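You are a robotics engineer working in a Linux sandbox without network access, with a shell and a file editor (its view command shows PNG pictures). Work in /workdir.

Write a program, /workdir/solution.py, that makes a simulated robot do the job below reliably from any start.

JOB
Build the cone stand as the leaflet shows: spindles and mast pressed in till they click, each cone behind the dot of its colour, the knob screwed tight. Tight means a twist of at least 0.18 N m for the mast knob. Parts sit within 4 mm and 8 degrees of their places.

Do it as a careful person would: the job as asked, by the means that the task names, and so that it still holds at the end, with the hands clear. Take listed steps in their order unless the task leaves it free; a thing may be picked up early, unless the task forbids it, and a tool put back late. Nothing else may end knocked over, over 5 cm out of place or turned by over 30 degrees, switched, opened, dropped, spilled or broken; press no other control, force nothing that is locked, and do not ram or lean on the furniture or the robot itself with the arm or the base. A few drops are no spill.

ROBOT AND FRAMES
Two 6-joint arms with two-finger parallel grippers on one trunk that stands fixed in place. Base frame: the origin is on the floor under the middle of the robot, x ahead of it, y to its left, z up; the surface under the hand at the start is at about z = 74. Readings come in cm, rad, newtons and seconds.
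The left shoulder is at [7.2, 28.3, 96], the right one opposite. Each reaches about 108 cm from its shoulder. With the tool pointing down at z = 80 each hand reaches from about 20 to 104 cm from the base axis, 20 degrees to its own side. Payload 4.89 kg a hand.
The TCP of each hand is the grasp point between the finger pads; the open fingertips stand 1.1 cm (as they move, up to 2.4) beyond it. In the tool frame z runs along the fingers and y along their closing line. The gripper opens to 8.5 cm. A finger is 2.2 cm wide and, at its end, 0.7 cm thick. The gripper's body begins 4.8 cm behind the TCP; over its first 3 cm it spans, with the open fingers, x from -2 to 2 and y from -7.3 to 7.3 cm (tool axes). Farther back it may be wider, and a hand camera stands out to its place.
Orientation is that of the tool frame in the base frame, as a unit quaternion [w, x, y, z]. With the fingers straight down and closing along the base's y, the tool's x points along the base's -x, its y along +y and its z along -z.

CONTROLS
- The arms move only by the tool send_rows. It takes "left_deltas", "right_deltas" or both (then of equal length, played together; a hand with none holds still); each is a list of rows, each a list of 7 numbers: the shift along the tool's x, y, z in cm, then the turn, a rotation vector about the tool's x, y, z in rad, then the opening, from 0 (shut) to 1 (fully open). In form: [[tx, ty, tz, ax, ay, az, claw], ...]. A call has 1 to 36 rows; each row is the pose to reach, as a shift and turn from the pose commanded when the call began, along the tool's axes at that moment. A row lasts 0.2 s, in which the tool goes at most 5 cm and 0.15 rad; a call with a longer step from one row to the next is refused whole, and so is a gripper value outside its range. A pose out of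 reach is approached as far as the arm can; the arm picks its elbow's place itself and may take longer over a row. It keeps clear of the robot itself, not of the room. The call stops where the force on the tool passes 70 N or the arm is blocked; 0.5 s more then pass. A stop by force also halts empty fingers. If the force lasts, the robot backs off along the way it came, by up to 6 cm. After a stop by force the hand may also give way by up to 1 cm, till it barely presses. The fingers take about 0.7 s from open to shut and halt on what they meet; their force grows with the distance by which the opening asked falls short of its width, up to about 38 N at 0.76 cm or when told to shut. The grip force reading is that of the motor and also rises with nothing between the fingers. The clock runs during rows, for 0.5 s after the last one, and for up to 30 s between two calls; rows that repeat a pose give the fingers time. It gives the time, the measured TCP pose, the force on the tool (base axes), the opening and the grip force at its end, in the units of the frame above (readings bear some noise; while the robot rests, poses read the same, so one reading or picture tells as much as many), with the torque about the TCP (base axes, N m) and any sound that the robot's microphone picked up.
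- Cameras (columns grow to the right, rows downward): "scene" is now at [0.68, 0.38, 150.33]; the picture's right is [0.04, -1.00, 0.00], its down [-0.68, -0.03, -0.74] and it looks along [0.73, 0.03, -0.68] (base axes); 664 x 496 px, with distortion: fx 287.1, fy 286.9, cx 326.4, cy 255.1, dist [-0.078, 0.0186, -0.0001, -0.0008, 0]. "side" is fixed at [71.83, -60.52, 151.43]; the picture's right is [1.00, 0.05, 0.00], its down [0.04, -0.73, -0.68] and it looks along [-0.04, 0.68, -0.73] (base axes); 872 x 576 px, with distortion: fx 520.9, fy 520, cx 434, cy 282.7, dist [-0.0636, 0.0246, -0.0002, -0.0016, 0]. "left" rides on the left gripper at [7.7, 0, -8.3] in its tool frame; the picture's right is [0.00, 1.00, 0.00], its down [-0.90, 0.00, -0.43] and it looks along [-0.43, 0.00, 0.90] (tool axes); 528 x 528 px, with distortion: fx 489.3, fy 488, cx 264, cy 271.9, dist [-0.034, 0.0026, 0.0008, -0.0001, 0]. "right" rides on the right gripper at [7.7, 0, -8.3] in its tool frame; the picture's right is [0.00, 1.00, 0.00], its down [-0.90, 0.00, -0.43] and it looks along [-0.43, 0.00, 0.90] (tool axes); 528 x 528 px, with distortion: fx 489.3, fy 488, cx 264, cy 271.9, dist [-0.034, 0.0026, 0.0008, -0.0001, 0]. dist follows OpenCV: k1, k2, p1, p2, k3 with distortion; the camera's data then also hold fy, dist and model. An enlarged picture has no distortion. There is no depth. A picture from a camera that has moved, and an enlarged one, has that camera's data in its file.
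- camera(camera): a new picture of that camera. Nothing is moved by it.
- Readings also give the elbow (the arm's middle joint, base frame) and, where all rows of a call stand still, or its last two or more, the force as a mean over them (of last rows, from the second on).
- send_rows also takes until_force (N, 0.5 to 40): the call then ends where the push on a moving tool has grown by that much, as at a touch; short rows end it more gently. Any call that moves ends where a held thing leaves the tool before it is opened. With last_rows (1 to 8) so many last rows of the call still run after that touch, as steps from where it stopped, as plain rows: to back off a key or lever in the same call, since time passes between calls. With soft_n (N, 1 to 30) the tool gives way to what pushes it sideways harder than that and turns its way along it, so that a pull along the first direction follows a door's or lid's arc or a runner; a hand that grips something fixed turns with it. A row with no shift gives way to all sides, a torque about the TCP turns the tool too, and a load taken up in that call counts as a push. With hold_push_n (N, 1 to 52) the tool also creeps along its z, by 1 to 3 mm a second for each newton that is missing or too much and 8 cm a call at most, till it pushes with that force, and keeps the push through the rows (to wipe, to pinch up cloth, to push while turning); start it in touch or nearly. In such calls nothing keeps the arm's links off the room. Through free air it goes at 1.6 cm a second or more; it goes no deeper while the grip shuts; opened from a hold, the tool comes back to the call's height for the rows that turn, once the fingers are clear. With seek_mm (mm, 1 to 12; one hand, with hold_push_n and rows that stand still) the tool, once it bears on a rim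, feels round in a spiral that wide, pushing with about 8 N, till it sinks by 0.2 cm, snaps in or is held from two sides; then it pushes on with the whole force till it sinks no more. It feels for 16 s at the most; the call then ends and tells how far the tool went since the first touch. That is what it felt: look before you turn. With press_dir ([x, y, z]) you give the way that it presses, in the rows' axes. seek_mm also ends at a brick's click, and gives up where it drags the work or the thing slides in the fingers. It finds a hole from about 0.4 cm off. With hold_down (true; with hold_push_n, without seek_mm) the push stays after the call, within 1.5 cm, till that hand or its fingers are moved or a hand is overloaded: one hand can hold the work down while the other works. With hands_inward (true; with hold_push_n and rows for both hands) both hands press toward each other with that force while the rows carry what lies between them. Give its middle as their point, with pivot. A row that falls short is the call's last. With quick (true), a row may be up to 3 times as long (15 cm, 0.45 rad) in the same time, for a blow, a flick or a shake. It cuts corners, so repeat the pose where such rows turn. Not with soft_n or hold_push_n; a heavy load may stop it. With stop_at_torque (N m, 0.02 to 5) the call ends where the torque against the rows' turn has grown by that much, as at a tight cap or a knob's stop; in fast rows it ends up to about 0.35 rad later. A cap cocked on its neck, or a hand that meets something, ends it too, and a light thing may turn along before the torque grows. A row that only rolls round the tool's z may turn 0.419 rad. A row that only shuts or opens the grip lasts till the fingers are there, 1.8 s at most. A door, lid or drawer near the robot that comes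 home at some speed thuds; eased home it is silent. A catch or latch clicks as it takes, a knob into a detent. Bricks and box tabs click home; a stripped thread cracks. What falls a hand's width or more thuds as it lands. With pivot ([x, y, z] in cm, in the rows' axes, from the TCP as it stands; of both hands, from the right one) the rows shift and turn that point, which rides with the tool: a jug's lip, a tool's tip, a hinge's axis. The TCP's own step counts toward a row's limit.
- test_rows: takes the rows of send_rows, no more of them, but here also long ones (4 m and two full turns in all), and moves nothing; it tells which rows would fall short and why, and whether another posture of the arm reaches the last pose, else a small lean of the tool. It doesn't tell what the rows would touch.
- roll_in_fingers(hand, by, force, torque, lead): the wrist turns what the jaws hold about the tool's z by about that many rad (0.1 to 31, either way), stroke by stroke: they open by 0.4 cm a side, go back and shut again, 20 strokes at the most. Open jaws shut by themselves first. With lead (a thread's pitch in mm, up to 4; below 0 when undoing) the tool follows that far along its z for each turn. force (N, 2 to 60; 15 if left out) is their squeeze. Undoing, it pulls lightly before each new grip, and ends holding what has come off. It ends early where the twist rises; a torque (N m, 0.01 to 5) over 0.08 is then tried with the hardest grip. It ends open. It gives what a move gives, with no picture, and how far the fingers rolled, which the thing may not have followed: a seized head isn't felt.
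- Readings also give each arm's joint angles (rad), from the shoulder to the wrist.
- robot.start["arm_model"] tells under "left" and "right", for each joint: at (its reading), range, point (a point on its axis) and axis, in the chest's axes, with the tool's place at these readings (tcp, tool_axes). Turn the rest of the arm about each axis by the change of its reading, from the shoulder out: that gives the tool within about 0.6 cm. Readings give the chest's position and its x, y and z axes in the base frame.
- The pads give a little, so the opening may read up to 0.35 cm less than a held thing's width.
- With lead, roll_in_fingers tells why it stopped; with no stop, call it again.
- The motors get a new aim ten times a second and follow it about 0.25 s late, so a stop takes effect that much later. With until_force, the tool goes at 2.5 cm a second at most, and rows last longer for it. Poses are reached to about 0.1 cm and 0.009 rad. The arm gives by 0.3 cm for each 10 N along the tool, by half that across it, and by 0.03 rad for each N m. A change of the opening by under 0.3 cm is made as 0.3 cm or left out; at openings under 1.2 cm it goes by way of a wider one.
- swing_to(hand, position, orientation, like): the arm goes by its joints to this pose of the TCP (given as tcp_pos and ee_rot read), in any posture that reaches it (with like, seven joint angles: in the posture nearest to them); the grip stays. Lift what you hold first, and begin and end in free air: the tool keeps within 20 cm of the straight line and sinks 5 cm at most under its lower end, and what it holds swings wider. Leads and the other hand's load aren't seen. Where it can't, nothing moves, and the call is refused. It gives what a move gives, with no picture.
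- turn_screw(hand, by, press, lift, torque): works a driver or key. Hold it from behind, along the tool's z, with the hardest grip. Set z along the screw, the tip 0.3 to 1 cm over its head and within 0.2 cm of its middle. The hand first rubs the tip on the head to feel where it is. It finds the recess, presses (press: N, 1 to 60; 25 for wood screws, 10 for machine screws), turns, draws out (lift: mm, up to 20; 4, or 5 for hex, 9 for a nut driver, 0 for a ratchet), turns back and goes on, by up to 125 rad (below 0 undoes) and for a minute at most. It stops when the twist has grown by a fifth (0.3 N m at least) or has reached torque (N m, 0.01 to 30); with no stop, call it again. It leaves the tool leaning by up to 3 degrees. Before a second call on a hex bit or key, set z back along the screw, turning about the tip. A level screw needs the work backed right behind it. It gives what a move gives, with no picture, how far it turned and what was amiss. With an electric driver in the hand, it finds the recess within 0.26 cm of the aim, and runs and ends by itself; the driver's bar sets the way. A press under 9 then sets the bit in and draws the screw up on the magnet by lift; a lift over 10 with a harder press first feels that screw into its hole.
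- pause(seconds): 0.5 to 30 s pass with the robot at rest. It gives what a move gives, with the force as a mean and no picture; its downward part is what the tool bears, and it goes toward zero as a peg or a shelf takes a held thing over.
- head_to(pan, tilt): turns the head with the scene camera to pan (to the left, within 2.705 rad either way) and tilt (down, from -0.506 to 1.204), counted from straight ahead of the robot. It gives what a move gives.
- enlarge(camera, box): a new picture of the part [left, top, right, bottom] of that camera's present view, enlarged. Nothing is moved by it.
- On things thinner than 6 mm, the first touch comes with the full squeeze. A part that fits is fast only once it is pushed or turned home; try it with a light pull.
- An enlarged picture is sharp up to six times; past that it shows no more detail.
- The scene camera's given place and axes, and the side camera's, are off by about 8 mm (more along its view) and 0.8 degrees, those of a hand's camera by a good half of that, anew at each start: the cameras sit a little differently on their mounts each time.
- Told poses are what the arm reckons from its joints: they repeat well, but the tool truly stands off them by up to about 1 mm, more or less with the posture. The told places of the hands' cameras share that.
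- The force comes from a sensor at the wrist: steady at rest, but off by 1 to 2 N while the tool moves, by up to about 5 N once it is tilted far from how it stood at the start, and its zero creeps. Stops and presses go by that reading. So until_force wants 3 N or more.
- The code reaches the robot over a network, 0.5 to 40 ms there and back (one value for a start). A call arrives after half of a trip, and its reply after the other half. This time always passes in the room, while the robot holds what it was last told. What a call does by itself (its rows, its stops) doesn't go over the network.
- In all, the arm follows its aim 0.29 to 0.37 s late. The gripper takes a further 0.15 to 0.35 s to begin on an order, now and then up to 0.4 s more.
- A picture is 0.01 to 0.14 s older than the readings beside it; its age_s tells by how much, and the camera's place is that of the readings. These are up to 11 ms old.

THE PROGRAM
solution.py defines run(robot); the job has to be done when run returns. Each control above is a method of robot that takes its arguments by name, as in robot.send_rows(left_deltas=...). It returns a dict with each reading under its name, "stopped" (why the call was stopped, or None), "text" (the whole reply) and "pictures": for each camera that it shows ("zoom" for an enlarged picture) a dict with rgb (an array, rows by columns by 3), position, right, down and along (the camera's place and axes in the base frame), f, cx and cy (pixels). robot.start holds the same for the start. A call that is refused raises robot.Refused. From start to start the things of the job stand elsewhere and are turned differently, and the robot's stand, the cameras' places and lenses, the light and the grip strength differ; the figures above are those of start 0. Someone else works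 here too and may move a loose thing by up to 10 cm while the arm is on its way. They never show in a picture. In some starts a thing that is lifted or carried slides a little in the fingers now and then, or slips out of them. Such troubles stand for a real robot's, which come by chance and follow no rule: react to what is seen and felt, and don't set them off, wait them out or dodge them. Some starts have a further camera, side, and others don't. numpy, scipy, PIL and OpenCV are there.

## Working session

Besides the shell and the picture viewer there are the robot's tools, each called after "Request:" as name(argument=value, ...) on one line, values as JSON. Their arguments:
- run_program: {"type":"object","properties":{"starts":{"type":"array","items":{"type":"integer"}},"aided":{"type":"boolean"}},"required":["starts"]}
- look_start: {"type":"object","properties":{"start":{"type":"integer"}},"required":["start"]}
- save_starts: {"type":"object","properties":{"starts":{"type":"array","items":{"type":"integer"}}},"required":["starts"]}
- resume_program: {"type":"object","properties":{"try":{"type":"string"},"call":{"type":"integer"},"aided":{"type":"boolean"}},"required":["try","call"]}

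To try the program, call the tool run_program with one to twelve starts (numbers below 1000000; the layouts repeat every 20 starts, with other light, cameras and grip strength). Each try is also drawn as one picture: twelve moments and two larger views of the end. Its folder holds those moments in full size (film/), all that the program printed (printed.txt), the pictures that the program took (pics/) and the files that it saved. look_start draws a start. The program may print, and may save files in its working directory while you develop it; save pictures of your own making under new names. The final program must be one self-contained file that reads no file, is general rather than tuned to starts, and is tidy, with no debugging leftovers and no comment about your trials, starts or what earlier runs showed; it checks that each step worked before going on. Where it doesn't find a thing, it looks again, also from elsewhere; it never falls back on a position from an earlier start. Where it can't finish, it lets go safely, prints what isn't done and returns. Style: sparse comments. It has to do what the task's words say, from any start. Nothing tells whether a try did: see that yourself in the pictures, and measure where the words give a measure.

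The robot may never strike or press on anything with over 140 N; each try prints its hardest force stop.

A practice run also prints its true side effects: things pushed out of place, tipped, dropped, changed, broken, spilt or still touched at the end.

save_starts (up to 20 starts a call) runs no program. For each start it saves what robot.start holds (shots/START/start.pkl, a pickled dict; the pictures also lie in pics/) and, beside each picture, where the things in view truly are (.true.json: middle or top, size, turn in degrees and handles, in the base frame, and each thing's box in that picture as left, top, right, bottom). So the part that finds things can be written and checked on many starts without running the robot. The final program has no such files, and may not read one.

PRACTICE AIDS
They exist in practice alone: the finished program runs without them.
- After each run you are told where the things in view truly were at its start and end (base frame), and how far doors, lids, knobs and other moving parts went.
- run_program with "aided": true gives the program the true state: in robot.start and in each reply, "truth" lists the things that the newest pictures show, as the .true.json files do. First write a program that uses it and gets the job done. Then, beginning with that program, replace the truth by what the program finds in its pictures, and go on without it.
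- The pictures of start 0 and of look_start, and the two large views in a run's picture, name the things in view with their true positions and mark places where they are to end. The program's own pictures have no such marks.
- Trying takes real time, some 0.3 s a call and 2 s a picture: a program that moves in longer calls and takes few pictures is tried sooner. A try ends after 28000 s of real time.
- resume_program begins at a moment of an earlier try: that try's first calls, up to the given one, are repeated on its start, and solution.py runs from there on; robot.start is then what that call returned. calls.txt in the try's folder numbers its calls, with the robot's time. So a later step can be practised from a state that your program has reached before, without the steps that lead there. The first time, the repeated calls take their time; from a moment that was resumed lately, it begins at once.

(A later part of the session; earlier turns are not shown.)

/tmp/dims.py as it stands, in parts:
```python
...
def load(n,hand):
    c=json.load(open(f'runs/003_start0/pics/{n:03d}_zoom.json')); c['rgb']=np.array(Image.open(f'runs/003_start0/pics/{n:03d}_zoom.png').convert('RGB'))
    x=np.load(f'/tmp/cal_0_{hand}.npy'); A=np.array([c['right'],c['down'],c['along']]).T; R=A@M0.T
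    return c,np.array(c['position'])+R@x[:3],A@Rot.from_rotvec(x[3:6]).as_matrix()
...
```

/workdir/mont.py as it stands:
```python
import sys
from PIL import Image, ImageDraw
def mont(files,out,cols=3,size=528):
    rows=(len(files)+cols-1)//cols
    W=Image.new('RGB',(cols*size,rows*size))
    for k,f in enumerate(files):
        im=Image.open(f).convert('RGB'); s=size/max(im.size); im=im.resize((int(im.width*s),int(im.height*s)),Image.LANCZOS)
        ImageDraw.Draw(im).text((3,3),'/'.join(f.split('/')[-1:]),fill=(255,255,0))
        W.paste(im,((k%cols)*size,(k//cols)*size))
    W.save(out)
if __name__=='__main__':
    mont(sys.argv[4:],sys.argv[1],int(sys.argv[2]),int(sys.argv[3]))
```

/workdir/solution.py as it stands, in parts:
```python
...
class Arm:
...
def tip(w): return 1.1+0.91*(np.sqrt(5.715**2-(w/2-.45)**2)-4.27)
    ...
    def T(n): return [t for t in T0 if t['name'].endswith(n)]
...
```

```bash
cd /workdir && P=runs/012_start7/pics; python3 mont.py v/side012.png 4 440 $P/011_zoom.png $P/029_zoom.png $P/047_zoom.png $P/073_zoom.png $P/048_left.png $P/050_left.png $P/052_left.png; cat /tmp/cal.py; cat /tmp/reach.py; nproc; free -g
```

```text
import pickle,json,numpy as np,cv2,sys
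from scipy.spatial.transform import Rotation as Rot
from scipy.optimize import least_squares
from scipy.ndimage import map_coordinates
np.set_printoptions(precision=3,suppress=True,linewidth=200)
a=np.radians(25.5); M0=np.array([[0,1,0],[-np.cos(a),0,-np.sin(a)],[-np.sin(a),0,np.cos(a)]]).T; m0=np.array([7.67,0,-8.26])
def cam(last,h,c,cal):
    A=np.array([c['right'],c['down'],c['along']]).T; R=A@M0.T
    return np.array(last[h+'_tcp_pos'])+R@(m0+cal[:3]), A@Rot.from_rotvec(cal[3:6]).as_matrix()
def proj(c,C,A,P):
    q=(P-C)@A; x,y=q[...,0]/q[...,2],q[...,1]/q[...,2]; k1,k2,p1,p2,k3=c.get('dist',[0]*5); r=x*x+y*y; g=1+k1*r+k2*r*r
    return np.stack([c['cx']+c['f']*(x*g+2*p1*x*y+p2*(r+2*x*x)),c['cy']+c.get('fy',c['f'])*(y*g+p1*(r+2*y*y)+2*p2*x*y)],-1)
def rect(c,C,A,ctr,ex,ey,w,h,s):
    U,V=np.meshgrid(np.arange(-w*s,w*s+1)/s,np.arange(-h*s,h*s+1)/s); uv=proj(c,C,A,ctr+U[...,None]*ex+V[...,None]*ey).astype(np.float32)
    return cv2.remap(c['rgb'],uv[...,0],uv[...,1],cv2.INTER_CUBIC)
if __name__=='__main__':
  for d in ('runs/004_start0','runs/004_start7'):
    s,rec=pickle.load(open(d+'/rec.pkl','rb'))
    b=[t for t in s['truth'] if 'base' in t['name']][0]; t=np.radians(b['yaw']); ex=np.array([np.cos(t),np.sin(t),0]); ey=np.array([-ex[1],ex[0],0]); ctr=np.array(b['centre']); ctr[2]=75.6
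    for hand in ('left','right'):
        obs=[]
        for h,last,r in rec:
            if h!=hand: continue
            c=r['pictures'][h]; C,A=cam(last,h,c,np.zeros(6))
            im=rect(c,C,A,ctr,ex,ey,13,8,30).astype(float)
            for j,(u,v) in enumerate([(u,v) for v in (-1.3,-4.8) for u in (-7.2,0,7.2)]):
                x0,y0=int((u+13-1.2)*30),int((v+8-1.1)*30); w=im[y0:y0+66,x0:x0+72]
                dd=np.linalg.norm(w-np.median(w.reshape(-1,3),0),axis=2); m=(dd>0.3*np.percentile(dd,97)).astype(np.uint8)
                n,l,st,ce=cv2.connectedComponentsWithStats(m)
                ok=[k for k in range(1,n) if 350<st[k,4]<1400 and st[k,0]>0 and st[k,1]>0 and st[k,0]+st[k,2]<72 and st[k,1]+st[k,3]<66]
                if len(ok)==1:
                    k=ok[0]; P=ctr+ex*((x0+ce[k,0])/30-13)+ey*((y0+ce[k,1])/30-8); obs.append((last,c,j,proj(c,C,A,P),np.sqrt(st[k,4]/np.pi)/30))
        def res(x): 
            return np.concatenate([proj(c,*cam(l,hand,c,x[:6]),np.array([*x[7+2*j:9+2*j],x[6]]))-uv for l,c,j,uv,_ in obs])
        x0=np.r_[np.zeros(6),75.6,np.ravel([(ctr+u*ex+v*ey)[:2] for v in (-1.3,-4.8) for u in (-7.2,0,7.2)])]
        o=least_squares(res,x0,loss='soft_l1',f_scale=.5); x=o.x
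        P=x[7:].reshape(6,2)-ctr[:2]
        print(d,hand,len(obs),'rms',np.std(o.fun).round(2),x[:3],np.degrees(x[3:6]),'z',x[6].round(3)); print(P@ex[:2],P@ey[:2],[np.mean([o[4] for o in obs if o[2]==j]).round(3) for j in (1,4)])
        np.save(f'/tmp/cal_{d[-1]}_{hand}.npy',x)
        if d[-1]=='0' and hand=='left':
            l,c=rec[0][1],rec[0][2]['pictures']['left']; C,A=cam(l,hand,c,x)
            cv2.imwrite('v/a.png',np.vstack([rect(c,C,A,np.r_[ctr[:2],z],ex,ey,13,7,40) for z in (x[6],x[6]+4)])[...,::-1])
import pickle,json,numpy as np
from scipy.spatial.transform import Rotation as Rot
np.set_printoptions(precision=2,suppress=True,linewidth=200)
class K:
    def __init__(s,start,side):
        m=start['arm_model'][side]; P=np.array(m['point'])+start['chest position']; A=np.array(m['axis'])
        s.mount=P[0]; n=A[1]; flat=lambda v:v-n*(v@n)
        s.span=np.linalg.norm(flat(P[3]-P[1])),np.linalg.norm(flat(P[4]-P[3]))
        s.side=(P[5]-P[0])@n
        z=np.array(m['tool_axes'])[:,2]; tcp=np.array(m['tcp'])+start['chest position']
        s.tool=(tcp-P[5])@z; s.ahead=(tcp-P[5])@np.cross(n,[0,0,1])
    def elbow(s,p,z):
        w=p-s.tool*z-s.mount; a=np.arctan2(w[1],w[0])-np.arcsin(s.side/np.hypot(*w[:2]))
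        n=np.array([-np.sin(a),np.cos(a),0]); f=np.cross(z,n); f/=np.linalg.norm(f)
        d=np.linalg.norm(w-s.side*n-s.ahead*f); return sum(s.span)-d, np.arccos(np.clip((d*d-s.span[0]**2-s.span[1]**2)/(2*s.span[0]*s.span[1]),-1,1))
s,rec=pickle.load(open('runs/004_start0/rec.pkl','rb'))
k={h:K(s,h) for h in ('left','right')}
print(k['left'].__dict__,k['right'].__dict__)
for h,last,r in rec:
    w,x,y,z=last[h+'_ee_rot']; R=Rot.from_quat([x,y,z,w]).as_matrix()
    print(np.array(k[h].elbow(np.array(last[h+'_tcp_pos']),R[:,2])),last[h+'_joint angles'][3],end='; ')
print()
for i in range(20):
    T=json.load(open(f'shots/{i}/pics/000_scene.true.json'))['things']
    b=[t for t in T if 'base' in t['name']][0]; a=np.radians(b['yaw']); ex=np.array([np.cos(a),np.sin(a),0]); ey=np.array([-ex[1],ex[0],0]); c=np.array(b['centre'])
    def m(h,p,z): return k[h].elbow(np.array([p[0],p[1],z]),np.array([0,0,-1.]))[0]
    hs=[c+ex*u-1.6*ey for u in (-7,0,7)]
    f=lambda n,h,z:np.array([m(h,t['centre'],z) for t in T if n in t['name']])
    print(i,'L holes %.1f'%min(m('left',p,90) for p in hs),'R holes %.1f'%min(m('right',p,93) for p in hs),'top L %.1f R %.1f'%(m('left',c+3.6*ey,98),m('right',c+3.6*ey,98)),'mastR %.1f'%f('mast','right',94)[0],'knobL %.1f'%f('knob','left',78)[0],'holder L',f('holder','left',78),'R',f('holder','right',78),'padL %.1f spL %.1f'%(f('pad','left',80).min(),f('spindle','left',86).min()))
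2
               total        used        free      shared  buff/cache   available
Mem:               3           0           3           0           0           3
Swap:              0           0           0
```

View /workdir/v/side012.png

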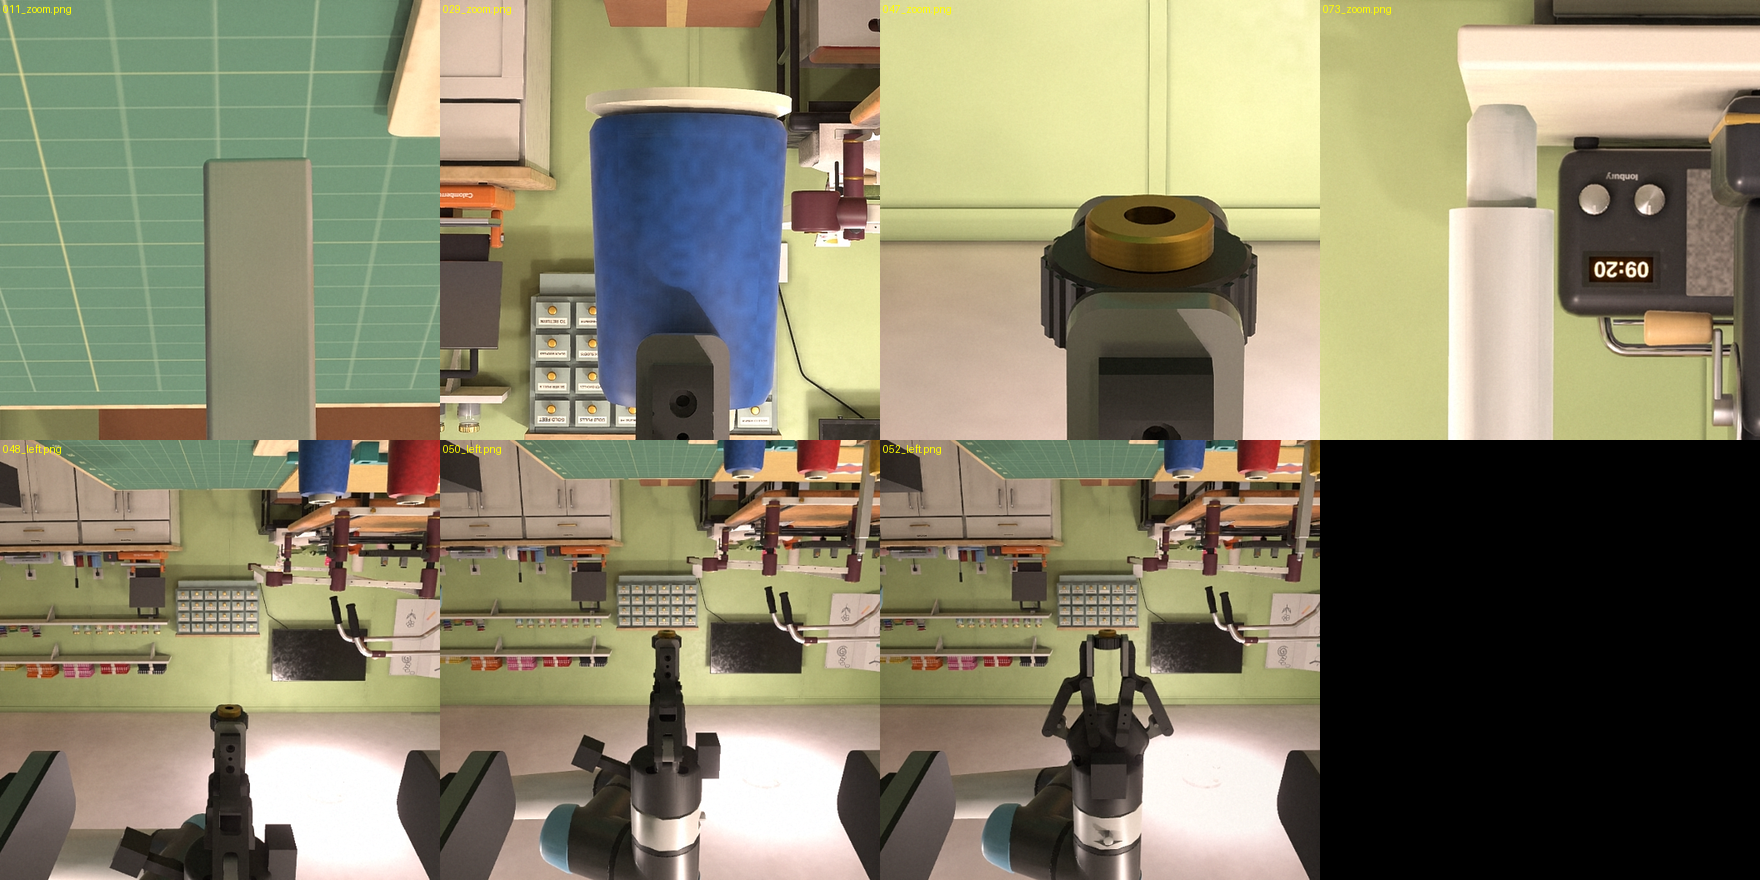

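View /workdir/start0/pics/000_scene.png

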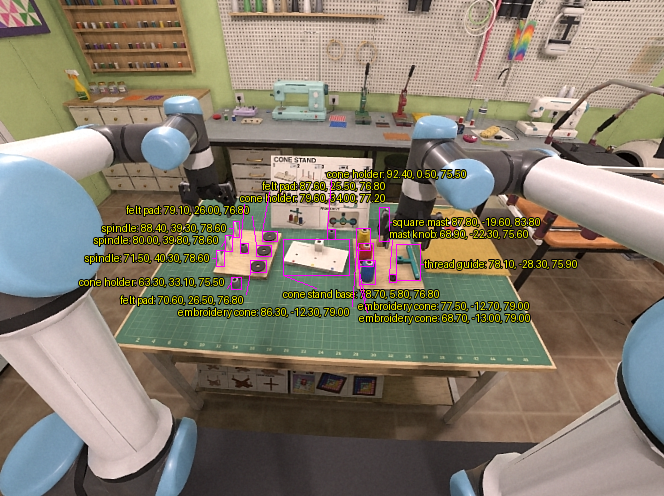

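```bash
cd /workdir && cat runs/012_start7/log.txt | cut -c1-150 | grep -n "52" | head -40; for f in 029_zoom 047_zoom 073_zoom 050_left 052_left; do cat runs/012_start7/pics/$f.json; echo; done; python3 -c "
from PIL import Image
for f in ['029_zoom','047_zoom','073_zoom']: print(Image.open('runs/012_start7/pics/%s.png'%f).size)
a=Image.open('runs/012_start7/pics/050_left.png').crop((130,200,400,528)).resize((810,984),Image.LANCZOS)
b=Image.open('runs/012_start7/pics/052_left.png').crop((130,200,400,528)).resize((810,984),Image.LANCZOS)
c=Image.new('RGB',(1620,984)); c.paste(a,(0,0)); c.paste(b,(810,0)); c.save('v/a.png')"
```

```text
2:left go [ 52.  24. 100.] -> [ 52.04  24.   100.04] aerr [-0.0028 -0.     -0.0028] F [0.6, -0.2, 0.3] w 8.53 None [] 3.3s t 3.3
7:right go [ 52.  -8. 102.] -> [ 51.97  -7.95 102.18] aerr [ 0.008 -0.002 -0.002] F [0.3, 0.3, -0.7] w 1.4 None [] 3.7s t 11.4
8:left go [ 52.  14. 100.] -> [52.01 14.09 99.95] aerr [ 0.0081 -0.0015 -0.003 ] F [4.4, 1.1, -0.8] w 8.53 None [] 4.3s t 13.8
9:left go [ 52.  24. 100.] -> [ 52.05  23.95 100.04] aerr [-0.0014  0.0042 -0.    ] F [0.3, -0.6, -0.2] w 8.53 None [] 3.4s t 16.1
19:right go [ 52.  -8. 102.] -> [ 51.97  -7.98 101.98] aerr [-0.002  0.004  0.   ] F [0.7, -0.5, -0.5] w 4.72 None [] 2.1s t 33.8
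20:left go [ 52.  14. 100.] -> [52.01 14.01 99.96] aerr [-0.0016 -0.0003  0.0058] F [4.2, 0.5, -1.6] w 8.53 None [] 3.2s t 36.2
21:left go [ 52.  24. 100.] -> [ 52.    23.98 100.07] aerr [ 0.0071  0.0042 -0.    ] F [-0.5, -0.4, -0.8] w 8.53 None [] 3.2s t 38.5
29:right go [ 60.73 -30.94  77.71] -> [ 60.74 -30.95  77.72] aerr [0. 0. 0.] F [-0.3, -0.3, 0.0] w 2.67 None [] 1.9s t 52.4
30:right go [ 60.7 -30.9 102. ] -> [ 60.52 -30.77 101.97] aerr [-0.008  0.002  0.002] F [0.2, -0.4, -0.1] w 2.67 None [] 4.3s t 54.4
31:right go [ 52.  -8. 102.] -> [ 52.17  -7.98 102.11] aerr [0.002 0.004 0.   ] F [-0.5, -1.0, -0.1] w 2.67 None [] 2.8s t 56.4
32:left go [52. 12. 94.] -> [51.96 12.04 93.98] aerr [ 0.0009 -0.0026  0.0011] F [4.4, 0.8, -1.7] w 8.53 None [] 4.3s t 59.3
33:left go [52. 22. 98.] -> [52.04 21.91 97.94] aerr [ 0.0009 -0.0026  0.0011] F [4.5, 0.0, -2.2] w 8.53 None [] 2.2s t 60.8
34:right go [ 52.17  -7.98 102.11] -> [ 52.18  -7.99 102.09] aerr [ 0.0028  0.0028 -0.0057] F [-0.3, -0.8, -0.4] w 2.67 None [] 4.7s t 63.8
35:right go [ 52.18  -7.99 102.09] -> [ 52.21  -7.98 102.08] aerr [-0.002  0.002 -0.002] F [-0.1, -0.5, 0.1] w 2.67 None [] 4.2s t 66.8
36:left go [ 52.  24. 100.] -> [ 51.99  24.08 100.  ] aerr [ 0.0014  0.0014 -0.    ] F [-0.2, 0.1, -0.8] w 8.53 None [] 4.8s t 69.5
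42:right go [ 52. -24. 100.] -> [ 52.15 -23.92 100.  ] aerr [ 0.0042 -0.0071 -0.0057] F [-0.1, -0.8, -0.5] w 8.53 None [] 3.9s t 82.0
47:left go [ 52.   8. 100.] -> [ 51.93   8.03 100.07] aerr [ 0.002  0.    -0.004] F [0.1, 0.1, -0.1] w 1.19 None [] 2.7s t 91.5
48:right go [ 52. -12.  98.] -> [ 51.9  -12.    98.09] aerr [0.0008 0.0039 0.0012] F [1.7, 0.1, -3.0] w 8.53 None [] 4.8s t 94.1
49:right go [ 52. -24. 100.] -> [ 52.08 -24.01 100.01] aerr [ 0.      0.0028 -0.0028] F [-0.1, -0.2, 0.3] w 8.53 None [] 3.3s t 96.6
50:left go [ 52.   0. 100.] -> [5.2080e+01 4.0000e-02 1.0005e+02] aerr [-0.     -0.0057  0.0028] F [-0.4, 0.5, -0.6] w 1.19 None [] 5.6s t 99.6
{"position": [51.97, 25.14, 97.42], "right": [1.0, 0.0008, -0.0062], "down": [0.0063, -0.0796, 0.9968], "along": [0.0003, -0.9968, -0.0796], "f": 1452.1, "cx": 265.4, "cy": 166.5, "age_s": 0.047}
{"position": [51.93, 21.65, 87.82], "right": [1.0, 0.0003, -0.0012], "down": [0.0011, 0.2647, 0.9643], "along": [0.0006, -0.9643, 0.2647], "f": 2767.2, "cx": 261.0, "cy": -23.4, "age_s": 0.024}
{"position": [51.94, -22.71, 94.55], "right": [-1.0, -0.0011, -0.0022], "down": [-0.0022, -0.012, 0.9999], "along": [-0.0012, 0.9999, 0.012], "f": 3215.1, "cx": 276.9, "cy": 467.7, "age_s": 0.046}
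{"position": [52.01, 31.54, 91.81], "right": [1.0, 0.0009, -0.0012], "down": [0.001, 0.2639, 0.9645], "along": [0.0012, -0.9645, 0.2639], "f": 489.3, "cx": 264.0, "cy": 271.9, "fy": 488.0, "dist": [-0.034, 0.0026, 0.0008, -0.0001, 0], "model": "radial", "age_s": 0.045}
{"position": [52.02, 31.65, 91.79], "right": [1.0, 0.0001, -0.0014], "down": [0.0014, 0.264, 0.9645], "along": [0.0005, -0.9645, 0.264], "f": 489.3, "cx": 264.0, "cy": 271.9, "fy": 488.0, "dist": [-0.034, 0.0026, 0.0008, -0.0001, 0], "model": "radial", "age_s": 0.041}
(528, 528)
(528, 528)
(528, 528)
```

View /workdir/v/a.png

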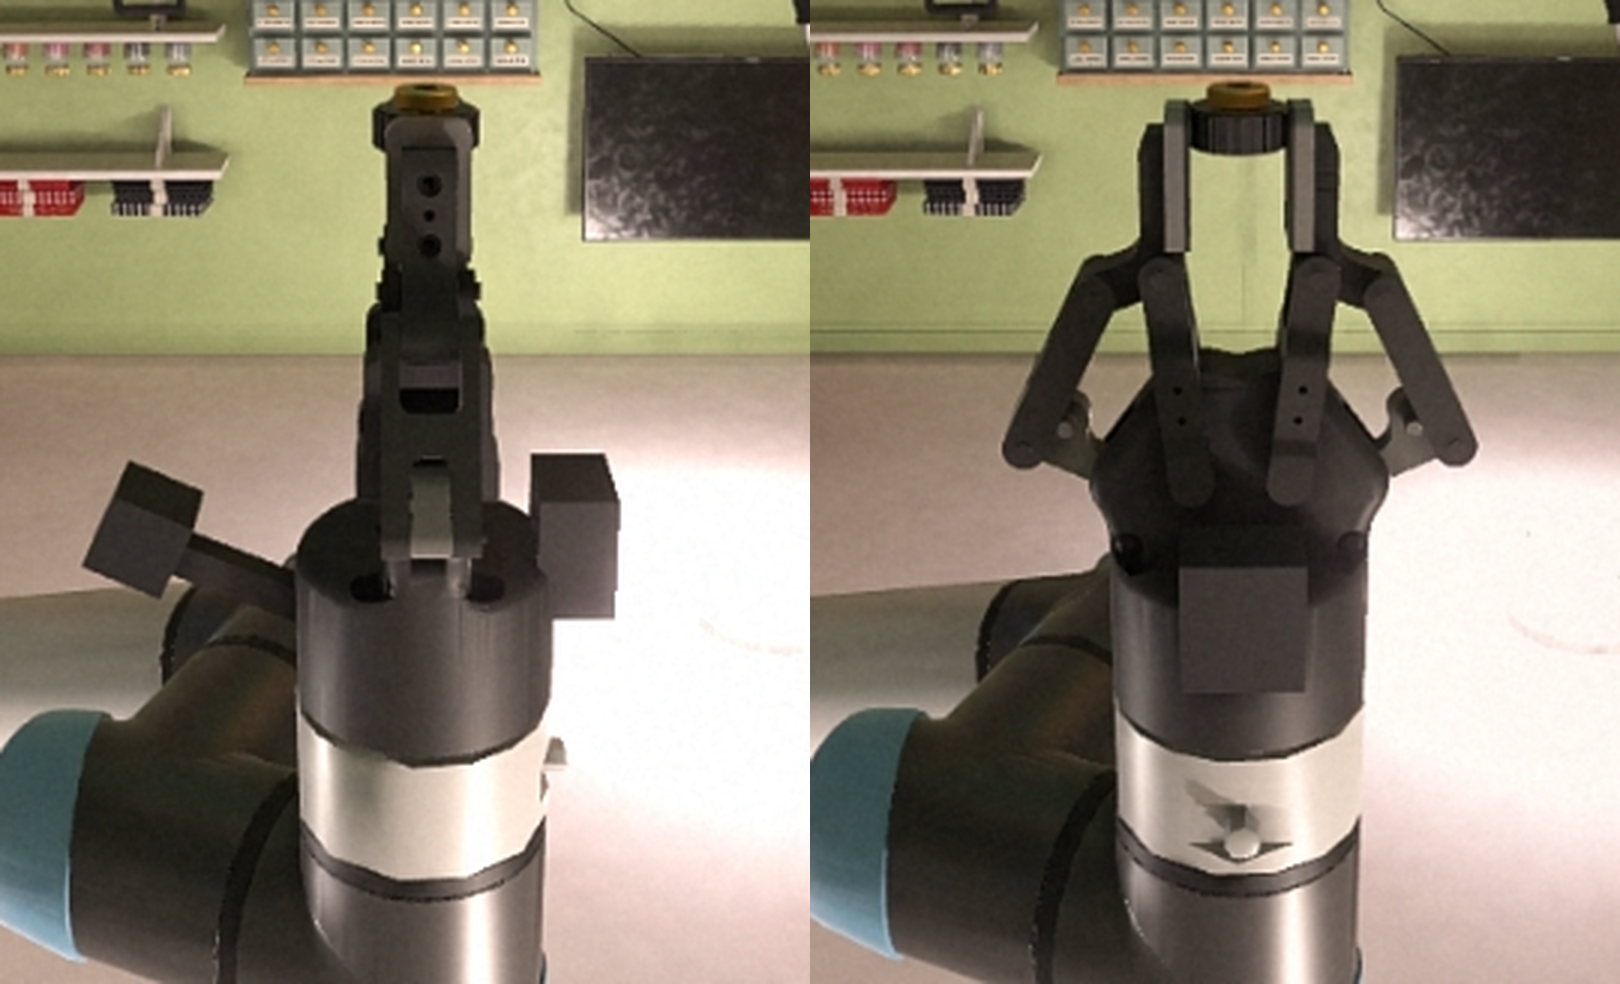

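```bash
cd /workdir
mkdir -p src && cat > src/a_geometry.py <<'EOF'
"""Builds the cone stand as its leaflet shows. Lengths are in cm, angles in rad."""
import itertools

import cv2
import numpy as np
from scipy import ndimage
from scipy.optimize import least_squares
from scipy.spatial.transform import Rotation

UP = np.array([0., 0., 1.])
DOWN = np.diag([-1., 1., -1.])


class Trouble(Exception):
    pass


def turn(vector):
    return Rotation.from_rotvec(vector).as_matrix()


def rotvec(matrix):
    return Rotation.from_matrix(matrix).as_rotvec()


def spin(angle):
    return turn([0, 0, angle])


def pitch(angle):
    return turn([0, angle, 0])


def norm(vectors):
    return np.linalg.norm(vectors, axis=-1)


def unit(vectors):
    return vectors / (norm(vectors)[..., None] + 1e-12)


def wrap(angle):
    return (angle + np.pi) % (2 * np.pi) - np.pi


def swing(start, end):
    """The shortest rotation vector between two directions."""
    axis = np.cross(start, end)
    return unit(axis) * np.arctan2(norm(axis), start @ end)


def angle_between(first, second):
    return np.arctan2(norm(np.cross(first, second)), first @ second)


class Pose:
    def __init__(self, p=(0, 0, 0), R=np.eye(3)):
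        self.p, self.R = np.array(p, float), R

    def __matmul__(self, other):
        return Pose(self.place(other.p), self.R @ other.R)

    @property
    def axis(self):
        return self.R[:, 2]

    def inverse(self):
        return Pose(-self.p @ self.R, self.R.T)

    def place(self, points):
        return np.asarray(points) @ self.R.T + self.p

    def local(self, points):
        return (points - self.p) @ self.R

    def shifted(self, shift):
        return Pose(self.p + shift, self.R)

    def raised(self, height):
        return self.shifted(height * UP)

    def at_height(self, z):
        return self.raised(z - self.p[2])
EOF
cat > /tmp/rec_tail.py <<'EOF'

import pickle
def fingertip(width):
    return 1.1 + 0.91 * (np.sqrt(5.715 ** 2 - (width / 2 - 0.45) ** 2) - 4.27)
LOOK = np.radians(25.5)
MOUNT = Pose([7.67, 0, -8.26], pitch(-LOOK) @ spin(np.pi / 2))
class Hand:
    def __init__(self, robot, side):
        self.robot, self.side, self.reply = robot, side, robot.start
        self.opening = 8.5
        model = robot.start['arm_model'][side]
        joints = np.array(model['point']) + robot.start['chest position']
        tcp = np.array(model['tcp']) + robot.start['chest position']
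        across = np.array(model['axis'][1]); across = across * np.sign(across[1])
        z = np.array(model['tool_axes'])[:, 2]
        self.shoulder = joints[0]
        self.links = [norm(np.cross(b - a, across)) for a, b in ((joints[1], joints[3]), (joints[3], joints[4]))]
        self.offset = (joints[5] - joints[0]) @ across
        self.length = (tcp - joints[5]) @ z
        self.ahead = (tcp - joints[5]) @ np.cross(across, UP)
    def read(self, name): return np.array(self.reply[f'{self.side}_{name}'], float)
    @property
    def pose(self): return Pose(self.read('tcp_pos'), Rotation.from_quat(np.roll(self.read('ee_rot'), -1)).as_matrix())
    def posture(self, pose):
        wrist = pose.p - self.length * pose.axis
        out = wrist - self.shoulder
        heading = np.arctan2(out[1], out[0]) - np.arcsin(self.offset / max(norm(out[:2]), 15))
        across = spin(heading)[:, 1]
        forward = unit(np.cross(pose.axis, across))
        span = out - self.offset * across - self.ahead * forward
        roll = np.arctan2(-forward @ pose.R[:, 1], -forward @ pose.R[:, 0])
        return sum(self.links) - norm(span), roll, heading
    def path(self, start, end, step=4.):
        ends = []
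        for pose in start, end:
            lean = swing(-UP, pose.axis)
            flat = turn(-lean) @ pose.R @ DOWN
            heading = self.posture(pose)[2]
            ends.append(np.r_[pose.p, lean, heading + wrap(np.arctan2(flat[1, 0], flat[0, 0]) - heading)])
        d = ends[1] - ends[0]
        count = int(max(norm(d[:3]) / step, (norm(d[3:6]) + abs(d[6])) / 0.14)) + 1
        return [Pose(s[:3], turn(s[3:6]) @ spin(s[6]) @ DOWN) for s in np.linspace(*ends, count + 1)[1:]]
    def go(self, goal):
        while True:
            back = self.pose.inverse(); steps = [back @ p for p in self.path(self.pose, goal)]
            rows = [[*s.p, *rotvec(s.R), self.opening / 8.5] for s in steps[:20]]
            if len(steps) <= 20: rows += rows[-1:] * 2
            self.reply = self.robot.send_rows(**{self.side + '_deltas': np.array(rows).tolist()})
            print(self.side, goal.p.round(1), self.pose.p, np.round(self.posture(self.pose), 2), self.read('joint angles')[6], self.reply['t'], file=LOG, flush=True)
            if len(steps) <= 20: break
LOG=open('log.txt','w')
def run(robot):
    L, R = Hand(robot, 'left'), Hand(robot, 'right'); rec = []
    def shot(h, tag):
        r = robot.camera(camera=h.side); rec.append((h.side, {k: v for k, v in h.reply.items() if k != 'pictures'}, r, tag))
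    def at(h, x, y, yaw, z=110): h.go(Pose([x, y, z], spin(yaw) @ DOWN))
    b = [t for t in robot.start['truth'] if 'base' in t['name']][0]
    c = np.r_[b['centre'][:2], 75.6]
    for h in L, R: h.go(h.pose.at_height(110))
    for h, s in (R, -1), (L, 1):
        o = L if h is R else R
        at(o, 42, -s * 48, 0)
        at(h, 74, s * 50, -s * np.pi / 2); shot(h, 'survey')
        at(h, 52, s * 30, 0); shot(h, 'survey')
        at(h, 52, s * 6, 0); shot(h, 'survey')
        home = h.posture(Pose(c + 25 * UP, DOWN))[2]
        for yaw, tilt, far in ((0, -.35, 42), (-1.2, 0, 33), (0, .4, 30), (1.2, 0, 33), (0, 0, 33)):
            Rm = spin(home + yaw) @ DOWN @ pitch(tilt)
            p = Pose(c, Rm @ MOUNT.R) @ Pose([0, 0, -far]) @ MOUNT.inverse()
            p = p.at_height(max(p.p[2], 98))
            while h.posture(p)[0] < 1.5: p = p.shifted(-unit((p.p - h.shoulder) * [1, 1, 0]))
            h.go(p); shot(h, 'cal')
    pickle.dump((robot.start, rec), open('rec.pkl', 'wb'))
EOF
cat src/a_geometry.py /tmp/rec_tail.py > solution.py && python3 - <<'EOF'
import pickle,numpy as np,os
os.chdir('/tmp'); exec(open('/workdir/solution.py').read())
print(MOUNT.R.T.round(2))
s,rec=pickle.load(open('/workdir/runs/004_start0/rec.pkl','rb'))
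class Rb: start=s
for side in ('left','right'):
    h=Hand(Rb,side); print(h.shoulder,h.links,h.offset,h.length,h.ahead)
    for hh,last,r in rec:
        if hh==side: h.reply=last; print(np.round(h.posture(h.pose),2),h.read('joint angles')[[0,6]], h.pose.axis.round(2))
print({k:np.round(v,2).tolist() for k,v in s['arm_model']['left'].items() if k in('point','axis','range')})
EOF
```

```text
[[ 0.    1.    0.  ]
 [-0.9   0.   -0.43]
 [-0.43  0.    0.9 ]]
[ 6.01 42.   95.99] [np.float64(42.50262094995624), np.float64(39.20294217180154)] -13.401913999999998 24.209823999999994 9.998332
[12.67  0.33 -0.33] [0.332 0.332] [ 0.  0. -1.]
[12.15  0.31 -0.31] [0.309 0.309] [ 0.  0. -1.]
[ 4.54  1.94 -0.37] [0.368 1.936] [-0.  0. -1.]
[ 9.93 -1.35 -0.22] [ 0.218 -1.347] [-0.   -0.01 -1.  ]
[ 0.12 -0.4  -0.26] [ 0.264 -0.401] [-0.25  0.08 -0.97]
[26.9   0.38 -0.4 ] [0.4  0.38] [ 0.34  0.01 -0.94]
[  6.01 -42.    95.99] [np.float64(42.501871875571695), np.float64(39.20145484192831)] 13.392630999999998 24.163003000000007 10.051456000000005
[ 6.75 -0.47  0.47] [0.475 0.475] [-0.   -0.01 -1.  ]
[ 6.28 -0.44  0.44] [0.443 0.445] [-0.  0. -1.]
[ 0.17 -1.81  0.48] [0.483 1.808] [ 0.01  0.   -1.  ]
[4.95 1.21 0.36] [ 0.36  -1.211] [-0.01  0.   -1.  ]
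[0.08 0.76 0.38] [ 0.38  -0.761] [-0.11 -0.07 -0.99]
[19.93 -0.53  0.56] [0.559 0.532] [ 0.34 -0.01 -0.94]
{'range': [[-2.97, 2.97], [-1.66, 1.95], [0.0, 0.0], [0.03, 2.86], [-1.15, 4.76], [-2.97, 2.97], [-3.05, 3.05]], 'point': [[6.0, 42.0, 0.0], [7.21, 28.25, 0.0], [7.21, 28.25, 0.0], [14.41, 42.04, 41.67], [52.53, 45.4, 33.15], [53.64, 32.74, 33.15], [63.6, 33.62, 23.15]], 'axis': [[0.0, 0.0, -1.0], [-0.09, 1.0, 0.0], [0.0, 0.0, 0.0], [-0.09, 1.0, 0.0], [0.09, -1.0, 0.0], [1.0, 0.09, 0.0], [0.0, 0.0, 1.0]]}
```

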